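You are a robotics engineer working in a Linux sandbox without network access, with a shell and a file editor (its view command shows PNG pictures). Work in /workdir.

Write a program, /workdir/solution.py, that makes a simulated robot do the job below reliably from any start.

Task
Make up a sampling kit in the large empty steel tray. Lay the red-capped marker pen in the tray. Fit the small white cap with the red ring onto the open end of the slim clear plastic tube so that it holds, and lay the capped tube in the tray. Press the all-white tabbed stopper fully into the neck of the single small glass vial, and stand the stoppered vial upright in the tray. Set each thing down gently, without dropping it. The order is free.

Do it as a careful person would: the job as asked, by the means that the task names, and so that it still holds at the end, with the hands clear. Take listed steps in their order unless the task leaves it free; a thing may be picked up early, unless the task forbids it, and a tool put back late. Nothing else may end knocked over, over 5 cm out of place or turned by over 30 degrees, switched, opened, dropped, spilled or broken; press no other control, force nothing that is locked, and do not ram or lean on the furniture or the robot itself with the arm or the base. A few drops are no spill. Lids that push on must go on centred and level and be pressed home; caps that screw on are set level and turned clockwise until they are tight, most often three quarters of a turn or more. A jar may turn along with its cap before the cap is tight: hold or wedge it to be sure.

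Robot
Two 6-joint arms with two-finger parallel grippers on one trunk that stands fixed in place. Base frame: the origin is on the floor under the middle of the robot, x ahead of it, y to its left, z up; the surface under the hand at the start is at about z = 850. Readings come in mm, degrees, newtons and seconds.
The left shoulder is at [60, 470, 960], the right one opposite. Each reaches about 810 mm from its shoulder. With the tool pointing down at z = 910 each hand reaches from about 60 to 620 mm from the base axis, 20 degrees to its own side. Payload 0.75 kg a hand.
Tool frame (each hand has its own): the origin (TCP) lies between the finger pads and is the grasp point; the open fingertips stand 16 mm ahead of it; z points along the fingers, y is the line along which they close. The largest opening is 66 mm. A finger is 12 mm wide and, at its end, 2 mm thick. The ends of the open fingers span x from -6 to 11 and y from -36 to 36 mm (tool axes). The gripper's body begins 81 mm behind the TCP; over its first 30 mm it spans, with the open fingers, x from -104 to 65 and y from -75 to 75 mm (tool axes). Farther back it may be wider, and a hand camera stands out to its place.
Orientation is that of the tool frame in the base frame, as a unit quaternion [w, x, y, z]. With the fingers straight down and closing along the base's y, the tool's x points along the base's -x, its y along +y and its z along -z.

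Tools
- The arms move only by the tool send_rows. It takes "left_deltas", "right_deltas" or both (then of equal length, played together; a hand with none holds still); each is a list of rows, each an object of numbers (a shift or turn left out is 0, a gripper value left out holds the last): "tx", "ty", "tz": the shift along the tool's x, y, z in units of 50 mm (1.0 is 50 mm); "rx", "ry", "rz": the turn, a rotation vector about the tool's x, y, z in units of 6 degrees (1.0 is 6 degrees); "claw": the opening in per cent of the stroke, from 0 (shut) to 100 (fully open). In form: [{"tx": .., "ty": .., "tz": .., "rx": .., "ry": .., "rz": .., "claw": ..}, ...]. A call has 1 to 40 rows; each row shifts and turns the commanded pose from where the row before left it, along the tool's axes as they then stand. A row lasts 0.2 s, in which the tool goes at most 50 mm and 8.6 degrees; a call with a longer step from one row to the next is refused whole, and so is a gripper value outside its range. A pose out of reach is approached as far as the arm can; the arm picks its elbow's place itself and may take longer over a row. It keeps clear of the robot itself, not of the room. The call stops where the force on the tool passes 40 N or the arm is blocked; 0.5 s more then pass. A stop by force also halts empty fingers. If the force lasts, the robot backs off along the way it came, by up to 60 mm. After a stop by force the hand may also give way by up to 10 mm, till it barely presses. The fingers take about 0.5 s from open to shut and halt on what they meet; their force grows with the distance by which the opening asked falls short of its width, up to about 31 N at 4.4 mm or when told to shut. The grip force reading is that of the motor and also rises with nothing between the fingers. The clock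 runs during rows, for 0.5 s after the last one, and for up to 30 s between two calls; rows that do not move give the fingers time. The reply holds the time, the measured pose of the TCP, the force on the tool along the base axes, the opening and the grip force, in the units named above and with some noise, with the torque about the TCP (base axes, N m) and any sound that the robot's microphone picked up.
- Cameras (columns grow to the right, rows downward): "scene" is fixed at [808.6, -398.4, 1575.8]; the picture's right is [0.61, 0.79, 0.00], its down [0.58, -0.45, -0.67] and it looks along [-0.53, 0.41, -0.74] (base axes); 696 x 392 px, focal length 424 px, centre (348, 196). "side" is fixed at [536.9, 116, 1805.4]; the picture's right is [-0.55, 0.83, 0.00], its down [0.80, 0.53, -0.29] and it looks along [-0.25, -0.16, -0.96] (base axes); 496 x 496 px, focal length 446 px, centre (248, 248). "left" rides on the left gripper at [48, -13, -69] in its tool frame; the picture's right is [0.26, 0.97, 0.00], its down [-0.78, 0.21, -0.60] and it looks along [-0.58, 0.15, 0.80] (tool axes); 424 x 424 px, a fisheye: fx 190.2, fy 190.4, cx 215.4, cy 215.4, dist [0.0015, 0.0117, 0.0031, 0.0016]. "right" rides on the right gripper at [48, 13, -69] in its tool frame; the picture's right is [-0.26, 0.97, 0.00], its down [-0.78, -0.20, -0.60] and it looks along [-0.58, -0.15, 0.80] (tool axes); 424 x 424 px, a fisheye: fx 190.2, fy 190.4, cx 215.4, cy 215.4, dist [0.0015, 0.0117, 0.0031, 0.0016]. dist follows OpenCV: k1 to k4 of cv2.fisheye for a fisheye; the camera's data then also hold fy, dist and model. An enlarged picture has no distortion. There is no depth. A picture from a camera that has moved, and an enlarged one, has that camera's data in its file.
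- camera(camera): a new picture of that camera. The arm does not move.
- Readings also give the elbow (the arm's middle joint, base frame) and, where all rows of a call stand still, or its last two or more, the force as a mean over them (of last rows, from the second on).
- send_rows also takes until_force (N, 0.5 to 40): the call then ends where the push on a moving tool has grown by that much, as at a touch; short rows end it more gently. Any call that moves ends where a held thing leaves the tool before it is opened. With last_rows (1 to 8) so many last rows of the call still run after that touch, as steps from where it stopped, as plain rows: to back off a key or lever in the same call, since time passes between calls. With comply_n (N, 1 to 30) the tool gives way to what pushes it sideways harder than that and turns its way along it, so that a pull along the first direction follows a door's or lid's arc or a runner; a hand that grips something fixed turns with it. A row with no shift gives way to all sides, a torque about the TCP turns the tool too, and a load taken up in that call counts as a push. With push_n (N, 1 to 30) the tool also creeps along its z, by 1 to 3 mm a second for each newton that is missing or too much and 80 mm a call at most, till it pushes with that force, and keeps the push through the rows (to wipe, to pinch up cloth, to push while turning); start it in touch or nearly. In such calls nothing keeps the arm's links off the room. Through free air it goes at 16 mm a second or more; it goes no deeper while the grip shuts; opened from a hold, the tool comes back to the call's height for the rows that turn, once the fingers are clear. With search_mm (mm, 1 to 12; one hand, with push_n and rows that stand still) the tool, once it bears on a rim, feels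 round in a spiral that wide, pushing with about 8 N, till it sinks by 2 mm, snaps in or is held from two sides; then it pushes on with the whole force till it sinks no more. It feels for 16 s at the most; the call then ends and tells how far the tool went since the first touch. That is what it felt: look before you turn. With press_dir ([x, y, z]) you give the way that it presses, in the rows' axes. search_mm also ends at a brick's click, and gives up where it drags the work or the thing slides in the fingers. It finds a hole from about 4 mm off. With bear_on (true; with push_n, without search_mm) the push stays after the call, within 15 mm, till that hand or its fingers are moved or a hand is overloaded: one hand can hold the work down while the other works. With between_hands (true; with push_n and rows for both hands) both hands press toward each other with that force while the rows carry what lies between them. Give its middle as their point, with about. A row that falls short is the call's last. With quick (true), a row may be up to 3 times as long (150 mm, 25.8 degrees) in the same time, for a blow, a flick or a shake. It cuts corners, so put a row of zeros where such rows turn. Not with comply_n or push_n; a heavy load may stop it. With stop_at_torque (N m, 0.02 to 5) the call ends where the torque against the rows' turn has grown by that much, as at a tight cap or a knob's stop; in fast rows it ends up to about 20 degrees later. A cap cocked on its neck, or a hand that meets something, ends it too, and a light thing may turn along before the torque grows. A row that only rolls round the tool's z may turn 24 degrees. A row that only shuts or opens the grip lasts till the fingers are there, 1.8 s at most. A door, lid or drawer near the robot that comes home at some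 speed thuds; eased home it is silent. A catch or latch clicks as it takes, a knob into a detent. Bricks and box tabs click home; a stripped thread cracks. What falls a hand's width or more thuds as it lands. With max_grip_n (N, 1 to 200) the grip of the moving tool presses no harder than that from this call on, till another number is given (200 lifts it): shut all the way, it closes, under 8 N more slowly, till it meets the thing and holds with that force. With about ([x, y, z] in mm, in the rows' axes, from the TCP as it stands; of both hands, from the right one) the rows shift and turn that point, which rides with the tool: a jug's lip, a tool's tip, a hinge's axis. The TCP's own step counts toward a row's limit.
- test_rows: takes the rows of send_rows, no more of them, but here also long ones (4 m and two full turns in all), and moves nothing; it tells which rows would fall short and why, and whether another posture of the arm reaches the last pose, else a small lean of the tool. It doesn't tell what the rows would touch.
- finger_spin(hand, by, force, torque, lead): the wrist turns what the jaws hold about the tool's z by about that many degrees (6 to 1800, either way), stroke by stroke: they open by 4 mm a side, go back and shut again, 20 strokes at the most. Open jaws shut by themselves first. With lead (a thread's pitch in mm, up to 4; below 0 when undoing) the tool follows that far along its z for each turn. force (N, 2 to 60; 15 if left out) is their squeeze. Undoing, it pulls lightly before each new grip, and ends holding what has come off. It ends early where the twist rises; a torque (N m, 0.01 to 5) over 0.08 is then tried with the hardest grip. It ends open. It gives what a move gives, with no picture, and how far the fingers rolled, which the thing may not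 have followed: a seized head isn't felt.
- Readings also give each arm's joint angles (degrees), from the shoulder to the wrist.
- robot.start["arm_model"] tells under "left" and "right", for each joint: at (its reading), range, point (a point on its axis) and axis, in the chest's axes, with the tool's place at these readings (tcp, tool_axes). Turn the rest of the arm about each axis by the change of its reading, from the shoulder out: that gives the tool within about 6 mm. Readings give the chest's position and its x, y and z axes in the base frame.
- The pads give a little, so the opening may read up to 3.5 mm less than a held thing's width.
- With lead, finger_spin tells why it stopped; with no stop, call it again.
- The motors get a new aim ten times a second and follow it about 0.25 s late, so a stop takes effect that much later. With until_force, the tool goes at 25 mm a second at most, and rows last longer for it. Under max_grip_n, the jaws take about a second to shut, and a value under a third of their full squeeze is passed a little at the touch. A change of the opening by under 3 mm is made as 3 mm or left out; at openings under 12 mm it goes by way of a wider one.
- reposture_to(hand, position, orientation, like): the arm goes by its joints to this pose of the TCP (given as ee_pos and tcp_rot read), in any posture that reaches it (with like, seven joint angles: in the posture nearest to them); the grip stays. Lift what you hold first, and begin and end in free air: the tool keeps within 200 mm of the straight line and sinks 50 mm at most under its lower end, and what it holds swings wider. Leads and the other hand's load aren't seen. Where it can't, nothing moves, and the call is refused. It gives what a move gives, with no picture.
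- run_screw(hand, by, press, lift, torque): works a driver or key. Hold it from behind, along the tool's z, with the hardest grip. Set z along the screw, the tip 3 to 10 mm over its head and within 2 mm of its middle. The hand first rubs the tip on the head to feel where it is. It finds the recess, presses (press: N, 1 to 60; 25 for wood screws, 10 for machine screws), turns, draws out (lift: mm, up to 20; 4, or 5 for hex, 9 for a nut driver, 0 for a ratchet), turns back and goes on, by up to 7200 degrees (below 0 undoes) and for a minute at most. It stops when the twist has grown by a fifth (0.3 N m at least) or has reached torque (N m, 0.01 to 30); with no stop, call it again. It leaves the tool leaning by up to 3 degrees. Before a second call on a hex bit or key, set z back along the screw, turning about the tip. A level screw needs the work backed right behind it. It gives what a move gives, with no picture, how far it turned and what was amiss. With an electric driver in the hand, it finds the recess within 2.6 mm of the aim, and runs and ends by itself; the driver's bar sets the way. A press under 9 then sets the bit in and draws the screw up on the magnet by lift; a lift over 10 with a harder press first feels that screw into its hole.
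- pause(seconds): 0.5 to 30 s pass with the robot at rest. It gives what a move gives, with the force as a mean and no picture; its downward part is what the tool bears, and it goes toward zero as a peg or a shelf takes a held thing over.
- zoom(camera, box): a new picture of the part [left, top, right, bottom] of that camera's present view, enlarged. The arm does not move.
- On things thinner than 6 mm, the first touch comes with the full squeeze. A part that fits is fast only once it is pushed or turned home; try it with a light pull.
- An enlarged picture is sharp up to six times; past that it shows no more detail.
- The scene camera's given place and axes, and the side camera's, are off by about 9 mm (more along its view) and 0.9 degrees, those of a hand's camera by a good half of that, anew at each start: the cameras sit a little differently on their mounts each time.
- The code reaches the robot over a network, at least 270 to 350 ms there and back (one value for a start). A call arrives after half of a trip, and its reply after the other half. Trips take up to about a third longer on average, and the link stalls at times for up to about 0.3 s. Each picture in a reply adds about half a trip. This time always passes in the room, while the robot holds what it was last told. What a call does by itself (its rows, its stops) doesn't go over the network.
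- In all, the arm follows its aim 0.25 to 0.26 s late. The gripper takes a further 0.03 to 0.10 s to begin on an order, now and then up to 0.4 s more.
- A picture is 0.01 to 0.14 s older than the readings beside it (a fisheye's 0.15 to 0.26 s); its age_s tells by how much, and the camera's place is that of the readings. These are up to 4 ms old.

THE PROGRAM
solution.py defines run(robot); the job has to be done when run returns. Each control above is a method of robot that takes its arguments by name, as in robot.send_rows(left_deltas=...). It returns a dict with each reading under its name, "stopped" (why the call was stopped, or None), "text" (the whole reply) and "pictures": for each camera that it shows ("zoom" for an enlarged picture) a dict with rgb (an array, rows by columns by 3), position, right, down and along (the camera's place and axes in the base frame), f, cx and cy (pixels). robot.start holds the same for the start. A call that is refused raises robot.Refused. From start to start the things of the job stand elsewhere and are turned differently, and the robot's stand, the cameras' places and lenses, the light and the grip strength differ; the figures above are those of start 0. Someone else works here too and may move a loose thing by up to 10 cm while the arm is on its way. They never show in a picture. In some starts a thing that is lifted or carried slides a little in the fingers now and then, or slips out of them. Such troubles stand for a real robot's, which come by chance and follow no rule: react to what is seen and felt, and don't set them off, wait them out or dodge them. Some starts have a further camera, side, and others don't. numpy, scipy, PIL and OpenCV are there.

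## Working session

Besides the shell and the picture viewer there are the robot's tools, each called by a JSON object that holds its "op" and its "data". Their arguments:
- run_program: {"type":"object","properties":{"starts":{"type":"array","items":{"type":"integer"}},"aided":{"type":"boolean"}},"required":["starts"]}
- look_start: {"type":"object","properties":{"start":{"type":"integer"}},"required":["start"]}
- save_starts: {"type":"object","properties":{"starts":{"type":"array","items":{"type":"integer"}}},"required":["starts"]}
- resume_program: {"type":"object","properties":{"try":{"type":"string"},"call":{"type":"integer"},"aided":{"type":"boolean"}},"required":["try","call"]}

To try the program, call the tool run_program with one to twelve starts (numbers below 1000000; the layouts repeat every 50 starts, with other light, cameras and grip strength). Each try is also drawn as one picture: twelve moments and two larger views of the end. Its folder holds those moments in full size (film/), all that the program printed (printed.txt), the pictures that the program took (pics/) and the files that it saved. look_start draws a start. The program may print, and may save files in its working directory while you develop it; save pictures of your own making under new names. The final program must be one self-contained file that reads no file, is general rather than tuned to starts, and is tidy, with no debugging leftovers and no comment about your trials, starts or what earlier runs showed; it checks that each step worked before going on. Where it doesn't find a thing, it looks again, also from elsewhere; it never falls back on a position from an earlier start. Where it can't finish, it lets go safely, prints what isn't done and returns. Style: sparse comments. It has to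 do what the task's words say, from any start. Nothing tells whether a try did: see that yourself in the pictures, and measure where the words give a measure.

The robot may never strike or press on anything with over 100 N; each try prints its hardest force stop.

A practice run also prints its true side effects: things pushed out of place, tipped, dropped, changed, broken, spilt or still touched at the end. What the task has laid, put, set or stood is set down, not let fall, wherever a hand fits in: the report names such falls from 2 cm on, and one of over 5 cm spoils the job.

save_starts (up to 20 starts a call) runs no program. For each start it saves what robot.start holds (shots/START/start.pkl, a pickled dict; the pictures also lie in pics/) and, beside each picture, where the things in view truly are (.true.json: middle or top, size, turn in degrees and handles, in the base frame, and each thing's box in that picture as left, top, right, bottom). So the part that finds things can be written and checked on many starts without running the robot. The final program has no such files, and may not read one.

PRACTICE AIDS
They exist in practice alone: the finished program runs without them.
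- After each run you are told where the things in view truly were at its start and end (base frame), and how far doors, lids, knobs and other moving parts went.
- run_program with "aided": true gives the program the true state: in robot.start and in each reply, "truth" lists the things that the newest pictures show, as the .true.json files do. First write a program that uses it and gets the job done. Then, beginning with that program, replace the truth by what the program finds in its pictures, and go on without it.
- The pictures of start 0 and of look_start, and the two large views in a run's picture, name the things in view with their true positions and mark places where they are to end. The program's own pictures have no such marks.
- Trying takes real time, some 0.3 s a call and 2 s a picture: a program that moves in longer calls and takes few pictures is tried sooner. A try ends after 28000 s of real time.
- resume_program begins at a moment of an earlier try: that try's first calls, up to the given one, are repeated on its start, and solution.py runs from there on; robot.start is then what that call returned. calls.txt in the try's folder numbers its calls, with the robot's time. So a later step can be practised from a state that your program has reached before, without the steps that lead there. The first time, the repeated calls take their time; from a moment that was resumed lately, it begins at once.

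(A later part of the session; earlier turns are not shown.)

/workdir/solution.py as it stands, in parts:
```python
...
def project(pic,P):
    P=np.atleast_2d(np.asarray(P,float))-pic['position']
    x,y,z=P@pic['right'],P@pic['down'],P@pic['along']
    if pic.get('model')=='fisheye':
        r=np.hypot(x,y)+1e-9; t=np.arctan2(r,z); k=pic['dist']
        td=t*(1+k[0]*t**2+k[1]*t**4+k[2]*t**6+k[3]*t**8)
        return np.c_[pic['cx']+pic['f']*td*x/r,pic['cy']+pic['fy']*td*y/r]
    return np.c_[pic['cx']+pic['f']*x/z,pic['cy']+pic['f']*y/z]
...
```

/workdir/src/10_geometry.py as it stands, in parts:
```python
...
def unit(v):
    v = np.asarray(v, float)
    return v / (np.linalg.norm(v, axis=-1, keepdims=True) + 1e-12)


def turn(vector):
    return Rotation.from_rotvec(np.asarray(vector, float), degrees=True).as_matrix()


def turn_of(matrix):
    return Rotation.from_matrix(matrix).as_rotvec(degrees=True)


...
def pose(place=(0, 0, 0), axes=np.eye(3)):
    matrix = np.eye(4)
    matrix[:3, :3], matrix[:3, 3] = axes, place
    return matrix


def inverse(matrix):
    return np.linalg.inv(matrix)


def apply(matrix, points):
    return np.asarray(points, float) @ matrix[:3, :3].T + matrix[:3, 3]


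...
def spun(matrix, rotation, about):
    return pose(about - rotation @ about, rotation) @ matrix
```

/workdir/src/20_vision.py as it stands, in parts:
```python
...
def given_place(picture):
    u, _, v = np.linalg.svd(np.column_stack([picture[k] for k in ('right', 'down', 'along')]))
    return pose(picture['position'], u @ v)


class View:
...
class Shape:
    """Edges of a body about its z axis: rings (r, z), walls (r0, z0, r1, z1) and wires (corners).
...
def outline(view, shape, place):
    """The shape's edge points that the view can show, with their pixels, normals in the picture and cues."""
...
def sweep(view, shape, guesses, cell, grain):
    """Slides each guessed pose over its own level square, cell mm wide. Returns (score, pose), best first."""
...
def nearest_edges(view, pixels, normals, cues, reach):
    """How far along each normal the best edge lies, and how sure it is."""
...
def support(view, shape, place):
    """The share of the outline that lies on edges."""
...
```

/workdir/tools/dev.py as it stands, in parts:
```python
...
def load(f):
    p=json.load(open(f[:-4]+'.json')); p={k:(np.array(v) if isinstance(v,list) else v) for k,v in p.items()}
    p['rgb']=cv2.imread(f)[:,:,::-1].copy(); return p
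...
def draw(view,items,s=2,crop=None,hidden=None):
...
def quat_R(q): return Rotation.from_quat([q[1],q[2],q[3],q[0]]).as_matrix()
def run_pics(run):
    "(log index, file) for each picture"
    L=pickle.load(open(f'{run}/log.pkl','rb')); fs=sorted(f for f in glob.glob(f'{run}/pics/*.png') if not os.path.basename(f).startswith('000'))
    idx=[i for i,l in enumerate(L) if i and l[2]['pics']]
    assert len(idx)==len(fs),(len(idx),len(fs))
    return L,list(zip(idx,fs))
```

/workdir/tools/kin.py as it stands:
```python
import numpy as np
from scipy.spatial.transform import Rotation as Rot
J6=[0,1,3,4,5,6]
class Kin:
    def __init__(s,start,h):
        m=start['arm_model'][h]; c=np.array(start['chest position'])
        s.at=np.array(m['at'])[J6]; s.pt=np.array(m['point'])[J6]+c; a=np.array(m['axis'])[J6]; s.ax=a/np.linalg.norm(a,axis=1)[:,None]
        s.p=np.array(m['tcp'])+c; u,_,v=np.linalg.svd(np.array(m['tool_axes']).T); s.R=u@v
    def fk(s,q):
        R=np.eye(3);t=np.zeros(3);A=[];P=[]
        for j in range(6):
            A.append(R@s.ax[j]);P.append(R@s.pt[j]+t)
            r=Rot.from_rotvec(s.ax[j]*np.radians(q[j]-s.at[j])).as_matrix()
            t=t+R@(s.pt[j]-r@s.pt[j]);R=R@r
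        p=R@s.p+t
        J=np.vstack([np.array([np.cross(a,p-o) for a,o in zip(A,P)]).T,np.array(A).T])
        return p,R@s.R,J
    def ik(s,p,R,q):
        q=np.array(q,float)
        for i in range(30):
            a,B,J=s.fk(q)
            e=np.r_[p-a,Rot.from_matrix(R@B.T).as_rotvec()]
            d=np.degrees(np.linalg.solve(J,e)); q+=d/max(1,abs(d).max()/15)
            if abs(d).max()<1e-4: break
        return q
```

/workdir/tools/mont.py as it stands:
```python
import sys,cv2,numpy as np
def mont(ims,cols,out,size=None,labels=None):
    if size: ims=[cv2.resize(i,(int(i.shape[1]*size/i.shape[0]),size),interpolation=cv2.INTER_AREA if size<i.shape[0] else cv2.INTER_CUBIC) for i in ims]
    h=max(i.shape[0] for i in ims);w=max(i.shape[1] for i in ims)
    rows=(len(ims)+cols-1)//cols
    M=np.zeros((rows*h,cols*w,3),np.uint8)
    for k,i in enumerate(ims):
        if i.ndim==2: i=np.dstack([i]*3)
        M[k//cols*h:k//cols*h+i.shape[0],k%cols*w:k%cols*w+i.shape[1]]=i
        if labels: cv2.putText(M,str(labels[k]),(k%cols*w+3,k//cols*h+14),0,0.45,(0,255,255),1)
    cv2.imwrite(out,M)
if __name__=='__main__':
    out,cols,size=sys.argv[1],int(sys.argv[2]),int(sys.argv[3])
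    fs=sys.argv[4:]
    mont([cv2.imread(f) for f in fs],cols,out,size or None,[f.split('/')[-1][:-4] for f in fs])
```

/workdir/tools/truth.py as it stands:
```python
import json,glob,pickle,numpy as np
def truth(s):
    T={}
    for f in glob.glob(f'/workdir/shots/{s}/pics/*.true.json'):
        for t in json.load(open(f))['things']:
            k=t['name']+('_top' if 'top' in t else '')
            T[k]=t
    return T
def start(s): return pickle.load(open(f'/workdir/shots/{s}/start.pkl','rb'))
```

```bash
cd /workdir; cat > tools/m4.py <<'E'
from dev import *
from kin import Kin,J6
from scipy.optimize import least_squares
res=pickle.load(open('v/err.pkl','rb'))
for run,D in res.items():
    L=pickle.load(open(run+'/log.pkl','rb')); K=Kin(L[0][2],'right')
    D=[(K.ik(p,R,q),inverse(T)@pose(p,R)) for s,q,p,R,T in D if s>.45]
    cam=np.array([48,13,-69.])
    def resid(x,mode):
        out=[]
        for q,T in D:
            p,R,J=K.fk(q); d=x[:6].copy()
            if mode:
                g=np.cross(J[3:].T,[0,0,-1.])   # torque per unit lever
                tau=J[2]*-1/400
                d+=x[12:18]*tau
            p,R,_=K.fk(q+d); M=pose(p,R)@spun(pose(x[6:9]),turn(x[9:12]),cam)
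            out.append(np.r_[(apply(M,cam)-apply(T,cam))/2,turn_of(M[:3,:3]@T[:3,:3].T)/.4])
        return np.r_[np.ravel(out),x[:6]/5,x[6:9]/4,x[9:12]/.4,x[12:]/2]
    for mode in (0,1):
        r=least_squares(resid,np.zeros(18),args=(mode,),loss='cauchy')
        e=r.fun[:-18].reshape(-1,6)*[2,2,2,.4,.4,.4]
        print(run,mode,'joints',r.x[:6],'cam',r.x[6:12],'sag',r.x[12:],'\n   med abs',np.median(abs(e),0),'80%',np.percentile(abs(e),80,0))
E
python3 tools/m4.py
```

```text
runs/005_start0 0 joints [ 2.66  0.91 -0.35 -7.99  1.19 -2.65] cam [-11.27  -4.82   8.51   0.18   0.11   0.  ] sag [0. 0. 0. 0. 0. 0.] 
   med abs [1.47 1.17 2.08 0.38 0.45 0.25] 80% [3.6  3.64 6.13 0.8  0.77 0.52]
runs/005_start0 1 joints [ 2.61  1.89 -1.45 -7.92  1.31 -2.73] cam [-10.86  -4.58   8.25   0.24   0.1    0.  ] sag [-0.   -0.72  1.16 -0.06 -0.86  0.  ] 
   med abs [1.28 1.09 1.62 0.38 0.41 0.26] 80% [3.48 4.46 5.5  0.81 0.75 0.52]
runs/005_start11 0 joints [-0.84 -0.49  0.26  2.74 -0.21 -1.07] cam [  6.62  -0.45 -12.08   0.16  -0.54   0.  ] sag [0. 0. 0. 0. 0. 0.] 
   med abs [1.81 0.81 1.21 0.3  0.44 0.19] 80% [2.65 3.4  4.96 0.9  1.   0.4 ]
runs/005_start11 1 joints [-0.84  0.24 -0.15  2.8  -0.3  -1.1 ] cam [  7.26  -0.64 -12.45   0.21  -0.48   0.  ] sag [ 0.   -0.51  0.34 -1.45  0.46 -0.  ] 
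   med abs [1.74 0.93 1.31 0.26 0.37 0.22] 80% [2.96 3.32 5.2  0.83 0.9  0.38]
```

```bash
cd /workdir
cat > tools/m5.py <<'E'
from dev import *
from scipy.optimize import least_squares
def mount(pic,r,h):
    return inverse(pose(r[h+'_ee_pos'],quat_R(r[h+'_tcp_rot'])))@given_place(pic)
def fingers(p,w):
    cx,by,ax,ay,ex,dx=p; W=[]
    for s in(-1,1):
        y=s*w/2
        A,B,C,D,E=(ax,y+s*ay,-10),(cx,y+s*by,16),(cx,y,16),(dx,y,16),(ex,y,-14)
        W+=[([A,B],LIGHT,(1,s,0)),([B,C],LIGHT,(0,0,1)),([C,D],LIGHT,(0,-s,.3)),([D,E],LIGHT,(-1,-s,0))]
    return Shape(wires=W,step=1)
D=[]
p=np.array([5,1.5,11,11,-7,-5.])
for s in range(6):
    L,P=run_pics(f'runs/007_start{s}')
    for k,h in enumerate(('left','right')):
        vs=[]
        for j,w in ((0,66),(1,33)):
            i,f=P[2*j+k]; r=[l[2] for l in L[:i] if l[0]=='send_rows'][-1]; pic=load(f)
            vs.append((View(pic,mount(pic,r,h)),w))
        v=vs[0][0]; g=np.arange(-12,13,8)
        c=sweep(v,fingers(p,66),[pose([x,y,z]) for x in g for y in g for z in np.arange(-15,16,3)],8,0.7)
        T=fit(v,fingers(p,66),c[0][1],10,.05,reaches=(12,12,10,8,8,6))
        D.append([vs,T])
        if s<2: print(h,v.place[:3].round(4))
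for it,reach in enumerate((25,20,15,10,8,6,4,3,3,2)):
    sh={w:fingers(p,w) for w in(66,33)}; obs=[]
    for k,(vs,T) in enumerate(D):
        for v,w in vs:
            pts,px,n,cu=outline(v,sh[w],T); off,sure=nearest_edges(v,px,n,cu,reach)
            r=sh[w].rows; seg=np.r_[0,np.cumsum(abs(np.diff(r[:,3:6],axis=0)).sum(1)>1e-6)]
            obs.append((k,v,w,px+off[:,None]*n,sure,seg))
    def res(x):
        out=[]; cx,by,ax,ay,ex=x[:5]; dx=-cx
        for k,v,w,px,sure,seg in obs:
            ends=[]
            for s in(-1,1):
                y=s*w/2; Q=[(ax,y+s*ay,-10),(cx,y+s*by,16),(cx,y,16),(dx,y,16),(ex,y,-14)]; ends+=list(zip(Q,Q[1:]))
            e=v.project(apply(pose(x[5+6*k:8+6*k],turn(x[8+6*k:11+6*k])),np.array(ends)))
            n=unit(e[:,1]-e[:,0])[:,::-1]*[1,-1]
            out.append(np.sum((px-e[seg,0])*n[seg],1)*sure)
        return np.r_[np.concatenate(out),x[5:].reshape(-1,6)[:,3:].ravel()/.4]
    r=least_squares(res,np.r_[p[:5],np.concatenate([np.r_[T[:3,3],turn_of(T[:3,:3])] for _,T in D])],loss='cauchy',f_scale=reach/3)
    p=np.r_[r.x[:5],-r.x[0]]
    for k,d in enumerate(D): d[1]=pose(r.x[5+6*k:8+6*k],turn(r.x[8+6*k:11+6*k]))
print(p,np.median(abs(r.fun))); X=r.x[5:].reshape(-1,6); print(X,X.mean(0),X.std(0))
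for vs,T in D: print(round(support(vs[0][0],fingers(p,66),T),2),end=' ')
mont([draw(v,[(fingers(p,w),T)],1) for vs,T in D[:4] for v,w in vs],4,'v/a.png')
import truth
O=[]
for s in range(30):
    st=truth.start(s)
    for h in('left','right'):
        pic=st['pictures'][h]; v=View(pic,mount(pic,st,h)); rng=np.random.default_rng(0)
        F=[fit(v,fingers(p,66),pose(rng.normal(0,5,3)),10,.05,reaches=(12,10,8,6,4,2)) for _ in range(12)]
        S=[support(v,fingers(p,66),f) for f in F]
        if max(S)>.7: O.append(F[np.argmax(S)][:3,3])
print(len(O),np.mean(O,0),np.std(O,0),np.max(np.abs(O),0))
E
time python3 tools/m5.py
```

```text
left [[  0.26  -0.78  -0.58  48.17]
 [  0.97   0.2    0.15 -12.49]
 [ -0.    -0.6    0.8  -68.81]]
right [[ -0.26  -0.78  -0.58  47.19]
 [  0.97  -0.21  -0.15  13.11]
 [  0.    -0.6    0.8  -69.6 ]]
left [[  0.25  -0.78  -0.58  47.77]
 [  0.97   0.2    0.15 -13.05]
 [ -0.    -0.6    0.8  -68.94]]
right [[ -0.26  -0.78  -0.58  47.67]
 [  0.97  -0.21  -0.15  13.04]
 [ -0.    -0.6    0.8  -69.58]]
[ 5.03  1.43 10.78 11.53 -8.54 -5.03] 0.19472627106115403
[[ 1.57  0.11 -2.01 -0.96 -0.17 -0.11]
 [11.55  5.81 -9.33  0.53  0.4   0.47]
 [-0.86 -1.06  1.41 -0.44 -0.7   0.43]
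 [-0.69  0.88  0.05  0.86 -0.33  0.95]
 [ 4.97  0.03 -4.44 -0.91  0.   -0.46]
 [ 1.64  1.22  2.63  0.65 -0.11 -0.04]
 [ 1.81  0.37  4.45 -1.03  0.38  0.24]
 [ 3.66  0.2   1.89  1.09  0.07  0.16]
 [ 7.84 -3.64 -0.42 -0.22  0.63  0.05]
 [ 7.21 -3.26 -3.93  1.36 -0.03 -0.1 ]
 [ 4.43 -1.55  1.46 -0.2   0.08  0.4 ]
 [ 7.77  1.97 -2.49  0.06 -0.   -0.15]] [ 4.24  0.09 -0.89  0.07  0.02  0.15] [3.64 2.37 3.62 0.79 0.34 0.36]
0.77 0.51 0.78 0.83 0.73 0.78 0.79 0.8 0.66 0.72 0.78 0.59 59 [ 3.3   0.09 -1.4 ] [4.81 2.9  5.47] [14.56  7.49 16.37]
real	0m23.518s
user	0m34.966s
sys	0m0.360s
```

View /workdir/v/a.png

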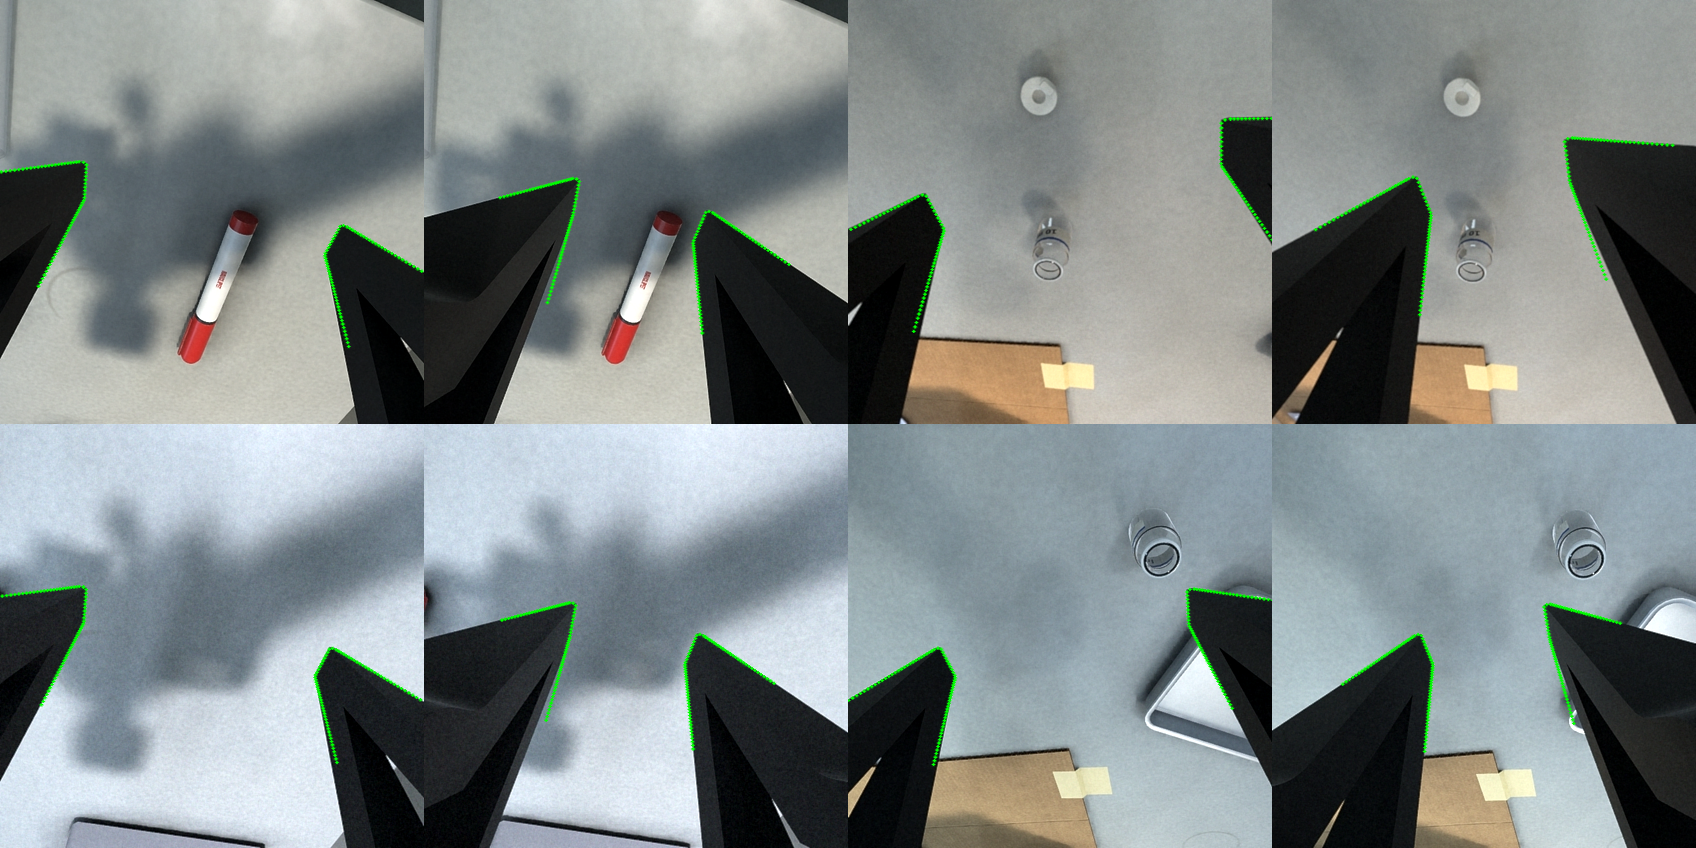

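```bash
cd /workdir; sed -e 's/cx,by,ax,ay,ex,dx=p;/cx,by,ax,ay,ex,ey=p; dx=-cx;/' -e 's/(ex,y,-14)/(ex,y+s*ey,-4)/g' -e 's/p=np.array(\[5,1.5,11,11,-7,-5.\])/p=np.array([5,1.5,11,11,-7,0.])/' -e 's/cx,by,ax,ay,ex=x\[:5\]/cx,by,ax,ay,ex,ey=x[:6]/' -e 's/x\[5+6\*k:8+6\*k\]/x[6+6*k:9+6*k]/g; s/x\[8+6\*k:11+6\*k\]/x[9+6*k:12+6*k]/g; s/x\[5:\]/x[6:]/g; s/np.r_\[p\[:5\]/np.r_[p[:6]/; s/p=np.r_\[r.x\[:5\],-r.x\[0\]\]/p=r.x[:6]/' tools/m5.py > tools/m6.py; python3 tools/m6.py | tail -15
python3 - <<'E'
import sys; sys.path.insert(0,'/workdir/tools')
from dev import *
import truth
# base plate front corners from hand-read pixels
obs={13:[(95,184),(639,191)],12:[(45,236),(637,178)],1:[(100,213),(577,148)],10:[(99,183),(640,257)]}
for k in (0,1):
    A=0;b=0
    for s,px in obs.items():
        v=View(truth.start(s)['pictures']['scene']); d=v.ray(px[k]); M=np.eye(3)-np.outer(d,d); A=A+M; b=b+M@v.eye
    print(np.linalg.solve(A,b))
E
```

```text
 [ -0.    -0.6    0.8  -69.58]]
[  4.95   1.57  10.31  12.69 -11.49   1.72] 0.16275228416588622
[[ 1.57  0.28 -1.97 -0.68  0.01 -0.02]
 [11.72  5.78 -9.48  0.49  0.19  0.57]
 [-0.93 -0.9   1.61 -0.18 -0.49  0.49]
 [-0.66  0.83 -0.03  0.85 -0.15  1.06]
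 [ 5.05  0.28 -4.48 -0.44  0.04 -0.23]
 [ 1.79  0.73  2.63 -0.34 -0.41 -0.53]
 [ 1.81  0.64  4.58 -0.53  0.52  0.46]
 [ 3.71  0.03  1.93  0.78  0.04  0.05]
 [ 8.18 -3.91 -1.26 -1.19  0.61 -0.42]
 [ 7.36 -3.92 -4.04 -0.05 -0.23 -0.85]
 [ 4.48 -1.35  1.52  0.12  0.1   0.52]
 [ 7.84  1.83 -2.57 -0.25 -0.26 -0.23]] [ 4.33  0.03 -0.96 -0.12 -0.    0.07] [3.71 2.45 3.69 0.58 0.32 0.53]
0.88 0.68 0.94 0.87 0.84 0.86 0.89 0.92 0.73 0.83 0.9 0.72 59 [ 3.52  0.13 -1.61] [4.85 2.98 5.53] [14.83  8.06 16.65]
[ 221.57 -576.89  867.31]
[250.11 540.37 884.39]
```

```bash
cd /workdir && ls -la . src tools && cat src/10_geometry.py
```

```text
.:
total 44
drwxr-xr-x  9 agent agent 4096 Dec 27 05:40 .
drwxr-xr-x 22 root  root  4096 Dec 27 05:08 ..
drwxr-xr-x  2 agent agent 4096 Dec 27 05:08 pics
drwxr-xr-x 13 agent agent 4096 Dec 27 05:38 runs
drwxr-xr-x 32 agent agent 4096 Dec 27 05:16 shots
-rw-r--r--  1 agent agent 3715 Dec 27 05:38 solution.py
drwxr-xr-x  2 agent agent 4096 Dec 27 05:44 src
drwxr-xr-x  3 agent agent 4096 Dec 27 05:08 start0
drwxr-xr-x  2 agent agent 4096 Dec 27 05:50 tools
drwxr-xr-x  2 agent agent 4096 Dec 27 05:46 v

src:
total 28
drwxr-xr-x 2 agent agent  4096 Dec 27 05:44 .
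drwxr-xr-x 9 agent agent  4096 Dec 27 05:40 ..
-rw-r--r-- 1 agent agent  1251 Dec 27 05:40 10_geometry.py
-rw-r--r-- 1 agent agent 11540 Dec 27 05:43 20_vision.py
-rw-r--r-- 1 agent agent  1688 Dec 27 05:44 30_shapes.py

tools:
total 72
drwxr-xr-x 2 agent agent 4096 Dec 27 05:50 .
drwxr-xr-x 9 agent agent 4096 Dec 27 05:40 ..
-rw-r--r-- 1 agent agent  776 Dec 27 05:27 an1.py
-rw-r--r-- 1 agent agent 1421 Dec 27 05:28 an2.py
-rw-r--r-- 1 agent agent 1301 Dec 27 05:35 an3.py
-rw-r--r-- 1 agent agent 1338 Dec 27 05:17 base.py
-rw-r--r-- 1 agent agent 2162 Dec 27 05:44 dev.py
-rw-r--r-- 1 agent agent 1112 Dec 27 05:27 kin.py
-rw-r--r-- 1 agent agent  554 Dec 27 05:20 logw.py
-rw-r--r-- 1 agent agent 2448 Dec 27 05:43 m1.py
-rw-r--r-- 1 agent agent 1119 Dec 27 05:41 m2.py
-rw-r--r-- 1 agent agent 1666 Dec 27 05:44 m3.py
-rw-r--r-- 1 agent agent 1109 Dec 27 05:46 m4.py
-rw-r--r-- 1 agent agent 2948 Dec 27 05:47 m5.py
-rw-r--r-- 1 agent agent 2951 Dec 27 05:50 m6.py
-rw-r--r-- 1 agent agent 1389 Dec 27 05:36 meas.py
-rw-r--r-- 1 agent agent  838 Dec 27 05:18 mont.py
-rw-r--r-- 1 agent agent  334 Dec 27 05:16 truth.py
import cv2
import numpy as np
from scipy.spatial.transform import Rotation

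BENCH = 850.0
UP = np.array([0.0, 0.0, 1.0])
DOWN = np.diag([-1.0, 1.0, -1.0])


# Geometry: poses are 4 x 4 matrices, in mm and degrees.

def unit(v):
    v = np.asarray(v, float)
    return v / (np.linalg.norm(v, axis=-1, keepdims=True) + 1e-12)


def turn(vector):
    return Rotation.from_rotvec(np.asarray(vector, float), degrees=True).as_matrix()


def turn_of(matrix):
    return Rotation.from_matrix(matrix).as_rotvec(degrees=True)


def yawed(degrees):
    return turn([0, 0, degrees])


def turn_between(a, b):
    return turn(unit(np.cross(a, b)) * angle(a, b))


def angle(a, b):
    return np.degrees(np.arccos(np.clip(unit(a) @ unit(b), -1, 1)))


def heading(v):
    return np.degrees(np.arctan2(v[1], v[0]))


def pose(place=(0, 0, 0), axes=np.eye(3)):
    matrix = np.eye(4)
    matrix[:3, :3], matrix[:3, 3] = axes, place
    return matrix


def inverse(matrix):
    return np.linalg.inv(matrix)


def apply(matrix, points):
    return np.asarray(points, float) @ matrix[:3, :3].T + matrix[:3, 3]


def shifted(matrix, shift):
    return pose(shift) @ matrix


def spun(matrix, rotation, about):
    return pose(about - rotation @ about, rotation) @ matrix
```

```bash
cd /workdir && cat src/20_vision.py src/30_shapes.py
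```

```text
# Seeing: outlines of known shapes are matched to the edges in a picture.

ANY, LIGHT, RED = 0, 1, 2
BINS = 16


def project(lens, place, points):
    x, y, z = np.moveaxis((np.asarray(points, float) - place[:3, 3]) @ place[:3, :3], -1, 0)
    if lens.get('model') == 'fisheye':
        off = np.hypot(x, y) + 1e-9
        theta = np.arctan2(off, z)
        gain = theta * np.polyval([*lens['dist'][::-1], 1], theta ** 2) / off
    else:
        gain = 1 / np.maximum(z, 1)
    return np.stack([lens['cx'] + lens['f'] * gain * x - 0.5, lens['cy'] + lens['f'] * gain * y - 0.5], -1)


def given_place(picture):
    u, _, v = np.linalg.svd(np.column_stack([picture[k] for k in ('right', 'down', 'along')]))
    return pose(picture['position'], u @ v)


class View:
    def __init__(self, picture, place=None, hides=None):
        self.data, self.hides = picture, hides
        self.place = given_place(picture) if place is None else place
        self.eye = self.place[:3, 3]
        self.size = np.array(picture['rgb'].shape[1::-1])
        r, g, b = np.log(cv2.GaussianBlur(picture['rgb'].astype(np.float32), (0, 0), 0.7) + 20).transpose(2, 0, 1)
        self.planes = np.dstack([(r + g + b) / 3, 0.5 * r - 0.25 * (g + b), 0.5 * (g - b)])
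        smooth = cv2.GaussianBlur(self.planes, (0, 0), 0.8)
        self.dx, self.dy = (cv2.Sobel(smooth, -1, *order, scale=0.125) for order in ((1, 0), (0, 1)))
        self.grain = max(float(np.percentile(np.hypot(self.dx, self.dy)[..., 0], 30)), 0.0015)
        self.maps = {}

    def project(self, points):
        return project(self.data, self.place, points)

    def ray(self, pixel):
        d = self.data
        x, y = (pixel[0] + 0.5 - d['cx']) / d['f'], (pixel[1] + 0.5 - d['cy']) / d['f']
        return unit(self.place[:3, :3] @ [x, y, 1])

    def scale(self, point):
        """Pixels per mm at a point."""
        return self.data['f'] / max((point - self.eye) @ self.place[:3, 2], 1)

    def holds(self, pixels, margin=2):
        return np.all((pixels >= margin) & (pixels < self.size - 1 - margin), axis=-1)

    def sample(self, image, pixels):
        flat = pixels.reshape(-1, pixels.shape[-2], 2).astype(np.float32)
        values = cv2.remap(image, flat, None, cv2.INTER_LINEAR, borderMode=cv2.BORDER_REPLICATE)
        return values.reshape(pixels.shape[:-1] + image.shape[2:])

    def edge_maps(self, stride):
        """For each cue and direction, how much more edge lies at a place than round about it."""
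        if stride not in self.maps:
            power = self.dx ** 2 + self.dy ** 2
            floor = (5 * self.grain) ** 2
            maps = np.zeros((3, BINS, *(-(-self.size[::-1] // stride))), np.float32)
            spread = np.ones((2 * (stride // 2) + 1,) * 2, np.uint8)
            for k in range(BINS):
                a = 2 * np.pi * k / BINS
                across = np.float32(np.cos(a)) * self.dx + np.float32(np.sin(a)) * self.dy
                shares = [(across ** 2).sum(2) / (power.sum(2) + floor),
                          np.maximum(across[..., 0], 0) ** 2 / (power[..., 0] + floor),
                          np.maximum(across[..., 1], 0) ** 2 / (power[..., 1] + floor + RED_STEP ** 2)]
                for cue, share in enumerate(shares):
                    pooled = cv2.dilate(share ** 3, spread)[::stride, ::stride]
                    maps[cue, k] = cv2.GaussianBlur(pooled, (0, 0), 0.6) - cv2.blur(pooled, (17, 17))
            self.maps[stride] = maps.reshape(3 * BINS, *maps.shape[2:])
        return self.maps[stride]


RED_STEP = 0.015


class Shape:
    """Edges of a body about its z axis: rings (r, z), walls (r0, z0, r1, z1) and wires (corners).

    Each may end in a cue: LIGHT or RED, and the way in which that grows, as (outward, upward) or, for a
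    wire, as a vector. Solids (r, z0, z1) hide what lies behind them.
    """

    def __init__(self, rings=(), walls=(), wires=(), solids=(), step=1.5):
        self.walls, self.solids, self.step = walls, solids, step
        rows = []
        for r, z, *cue in rings:
            a = np.linspace(0, 2 * np.pi, max(8, int(2 * np.pi * r / step)), endpoint=False)
            out = np.column_stack([np.cos(a), np.sin(a), 0 * a])
            kind, dr, dz = cue or (ANY, 0, 0)
            rows.append(np.column_stack([r * out + z * UP, np.cross(UP, out), dr * out + dz * UP, kind + 0 * a]))
        for corners, *cue in wires:
            rows += [self.line(a, b, *cue) for a, b in zip(corners, corners[1:])]
        self.rows = np.vstack(rows)
        low, high = self.rows[:, :3].min(0), self.rows[:, :3].max(0)
        self.middle, self.radius = (low + high) / 2, np.linalg.norm(high - low) / 2

    def line(self, a, b, kind=ANY, toward=(0, 0, 0)):
        a, b = np.asarray(a, float), np.asarray(b, float)
        length = np.sqrt((b - a) @ (b - a))
        count = max(1, round(length / self.step))
        rows = np.empty((count, 10))
        rows[:, :3] = a + (np.arange(count)[:, None] + 0.5) / count * (b - a)
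        rows[:, 3:] = *(b - a) / length, *toward, kind
        return rows

    def edges(self, eye):
        """Rows of point, tangent, way of the cue and kind of the cue, for what shows from the eye."""
        rows = [self.rows]
        for r0, z0, r1, z1, *cue in self.walls:
            kind, dr = cue or (ANY, 0)
            cosine = (r0 + (r1 - r0) * (eye[2] - z0) / (z1 - z0)) / max(np.hypot(eye[0], eye[1]), 1e-6)
            for side in (-1, 1) if abs(cosine) < 0.9 else ():
                a = np.arctan2(eye[1], eye[0]) + side * np.arccos(cosine)
                out = np.array([np.cos(a), np.sin(a), 0])
                rows.append(self.line(r0 * out + z0 * UP, r1 * out + z1 * UP, kind, dr * out))
        rows = np.vstack(rows)
        return rows[~self.hides(rows[:, :3], eye)]

    def hides(self, points, eye):
        rays = eye - points
        rise = np.where(abs(rays[:, 2]) < 1e-6, 1e-6, rays[:, 2])
        nearest = -np.sum(points[:, :2] * rays[:, :2], 1) / (np.sum(rays[:, :2] ** 2, 1) + 1e-9)
        hidden = np.zeros(len(points), bool)
        for r, z0, z1 in self.solids:
            a, b = np.sort([(z0 + 0.02 - points[:, 2]) / rise, (z1 - 0.02 - points[:, 2]) / rise], 0)
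            s = np.clip(nearest, np.maximum(a, 0), b)
            hidden |= (b > 0) & (np.linalg.norm(points[:, :2] + s[:, None] * rays[:, :2], axis=1) < r - 0.02)
        return hidden


def outline(view, shape, place):
    """The shape's edge points that the view can show, with their pixels, normals in the picture and cues."""
    rows = shape.edges((view.eye - place[:3, 3]) @ place[:3, :3])
    if view.hides:
        rows = rows[~view.hides(apply(place, rows[:, :3]))]
    points = apply(place, [rows[:, :3], rows[:, :3] + 0.1 * rows[:, 3:6], rows[:, :3] + 0.1 * rows[:, 6:9]])
    pixels, ahead, toward = view.project(points)
    normals = unit(ahead - pixels)[:, ::-1] * [1, -1]
    normals[np.sum(normals * (toward - pixels), 1) < 0] *= -1
    return points[0], pixels, normals, rows[:, 9].astype(int)


def sweep(view, shape, guesses, cell, grain):
    """Slides each guessed pose over its own level square, cell mm wide. Returns (score, pose), best first."""
    found = []
    middles = np.array([apply(guess, shape.middle) for guess in guesses])
    inside = view.holds(view.project(middles), -0.5 * cell * view.scale(middles.mean(0)))
    if not inside.any():
        return found
    scale = np.median([view.scale(m) for m in middles[inside]])
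    stride = max(1, round(grain * scale))
    half = int(np.ceil(0.6 * cell * scale / stride))
    maps = np.pad(view.edge_maps(stride), ((0, 0), (2 * half, 2 * half), (2 * half, 2 * half)))
    windows = np.lib.stride_tricks.sliding_window_view(maps, (2 * half + 1,) * 2, axis=(1, 2))
    for guess, middle in zip(np.asarray(guesses)[inside], middles[inside]):
        _, pixels, normals, cues = outline(view, shape, guess)
        u, v = np.round(pixels / stride).astype(int).T + half
        keep = (u >= 0) & (v >= 0) & (u < windows.shape[2]) & (v < windows.shape[1])
        if keep.sum() < 12:
            continue
        bins = np.round(np.arctan2(normals[:, 1], normals[:, 0]) * BINS / (2 * np.pi)).astype(int) % BINS
        score = windows[(cues * BINS + bins)[keep], v[keep], u[keep]].sum(0) / (len(u) + 10)
        row, column = np.unravel_index(score.argmax(), score.shape)
        ray = view.ray(view.project(middle) + stride * np.array([column - half, row - half]))
        spot = view.eye + ray * (middle[2] - view.eye[2]) / ray[2]
        found.append((float(score.max()), shifted(guess, spot - middle)))
    return sorted(found, key=lambda item: -item[0])


def nearest_edges(view, pixels, normals, cues, reach):
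    """How far along each normal the best edge lies, and how sure it is."""
    steps = np.arange(-reach - 1.25, reach + 1.26, 0.5)
    along = normals[:, ::-1] * [1, -1]
    grid = (pixels[:, None, None] + np.linspace(-2.5, 2.5, 5)[:, None, None] * along[:, None, None]
            + steps[:, None] * normals[:, None, None])
    profile = view.sample(view.planes, grid).mean(1)
    rise = (profile[:, 3:] - profile[:, :-3]) / 1.5
    steps = (steps[3:] + steps[:-3]) / 2
    slope = np.choose(cues[:, None], [np.linalg.norm(rise, axis=2), rise[..., 0], rise[..., 1]]).clip(0)
    peak = (slope[:, 1:-1] >= slope[:, 2:]) & (slope[:, 1:-1] >= slope[:, :-2])
    sure = slope ** 2 / (slope ** 2 + (4 * view.grain) ** 2 + (cues[:, None] == RED) * RED_STEP ** 2)
    merit = peak * (sure * slope ** 0.3)[:, 1:-1] / (1 + (steps[1:-1] / reach) ** 2)
    rows, best = np.arange(len(pixels)), merit.argmax(1) + 1
    low, mid, high = slope[rows, best - 1], slope[rows, best], slope[rows, best + 1]
    offset = steps[best] + 0.25 * np.clip((high - low) / (2 * mid - low - high + 1e-9), -1, 1)
    return offset, sure[rows, best] * (merit.max(1) > 0) * view.holds(pixels)


def support(view, shape, place):
    """The share of the outline that lies on edges."""
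    _, pixels, normals, cues = outline(view, shape, place)
    if len(pixels) < 12:
        return 0.0
    offset, sure = nearest_edges(view, pixels, normals, cues, 2.5)
    return float(np.mean(sure * np.exp(-(offset / 1.5) ** 2)))


def fit(view, shape, place, sway, lean, reaches=(6, 5, 4, 3, 2, 2)):
    """Refines a pose that may be off by sway (mm) and lean (degrees), along and about the base's axes."""
    stiffness = 1 / np.concatenate([np.broadcast_to(sway, 3), np.broadcast_to(lean, 3)]).astype(float) ** 2
    start = place
    for reach in reaches:
        points, pixels, normals, cues = outline(view, shape, place)
        if view.holds(pixels).sum() < 12:
            break
        offset, sure = nearest_edges(view, pixels, normals, cues, reach)
        middle = apply(place, shape.middle)
        moves = [points + 0.1 * axis for axis in np.eye(3)]
        moves += [points + np.radians(0.1) * np.cross(axis, points - middle) for axis in np.eye(3)]
        slopes = np.sum((view.project(moves) - pixels) * normals, 2).T / 0.1
        astray = np.concatenate([middle - apply(start, shape.middle), turn_of(place[:3, :3] @ start[:3, :3].T)])
        change = np.zeros(6)
        for width in (reach, reach / 1.5, reach / 2, reach / 2):
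            weight = 0.25 * sure / (1 + ((offset - slopes @ change) / width) ** 2) ** 2
            change = np.linalg.solve(slopes.T * weight @ slopes + np.diag(stiffness),
                                     slopes.T * weight @ offset - stiffness * astray)
        place = shifted(spun(place, turn(change[3:]), middle), change[:3])
    return place


# The things of the job. The z axis of each is its long axis; standing things start at their foot.

def rounded(length, width, radius, z):
    corners = []
    for k, (sx, sy) in enumerate(((1, 1), (-1, 1), (-1, -1), (1, -1))):
        a = np.radians(90 * k + np.linspace(0, 90, 5))
        corners += [(sx * (length / 2 - radius) + radius * c, sy * (width / 2 - radius) + radius * s, z)
                    for c, s in zip(np.cos(a), np.sin(a))]
    return corners + corners[:1]


TRAY = Shape(wires=[(rounded(207, 127, 16, 20),)], step=4)
MARKER = Shape(
    rings=[(8.5, -67.5, RED, 0, 1), (8.5, -59.2, RED, 0, -1), (9, 21.3, RED, 0, 1), (6.5, 67.5, RED, 0, -1)],
    walls=[(8.5, -67.5, 8.5, -59.2, RED, -1), (8.5, -59.2, 8.5, 18.5), (9, 21.3, 9, 62.5, RED, -1)],
    solids=[(8.5, -67.5, 21.3), (9, 21.3, 62.5), (6.5, 62.5, 67.5)], step=2.5)
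TUBE = Shape(
    rings=[(10.5, -0.5), (7.9, 0), (8.6, -92.5)],
    walls=[(8.8, -92, 8.8, -2), (2, -104, 2.2, -95)], step=2)
CAP = Shape(
    rings=[(7.3, 0.2), (8.1, 6.3), (9, 14.8, RED, 0, 1), (8.41, 23.3, RED, 0, -1), (8.4, 27), (2, 28, LIGHT, 1, 0)],
    walls=[(7.3, 0.5, 7.3, 6.3), (8.1, 6.3, 8.1, 14.8), (9, 14.8, 9, 22.8, RED, -1), (8.4, 23.3, 8.4, 27)],
    solids=[(7.3, 0, 6.3), (8.1, 6.3, 14.8), (9, 14.8, 22.8), (8.4, 22.8, 27)], step=1)
STOPPER = Shape(
    rings=[(6.3, 0.2), (10, 12.4), (9.85, 13.7, LIGHT, -1, 0), (3.7, 13.7)], walls=[(6.3, 0.5, 7, 12.4)],
    solids=[(6.3, 0, 12.4), (10, 12.4, 13.4), (9.85, 13.4, 13.7)], step=1)
VIAL = Shape(
    rings=[(12, 1), (10, 41.5), (10, 44.3), (8.5, 44.8, LIGHT, 1, 0), (7.5, 44.8, LIGHT, -1, 0)],
    walls=[(12, 2, 12, 32)], solids=[(12, 1, 32), (10, 41.5, 44.3)], step=1)
```

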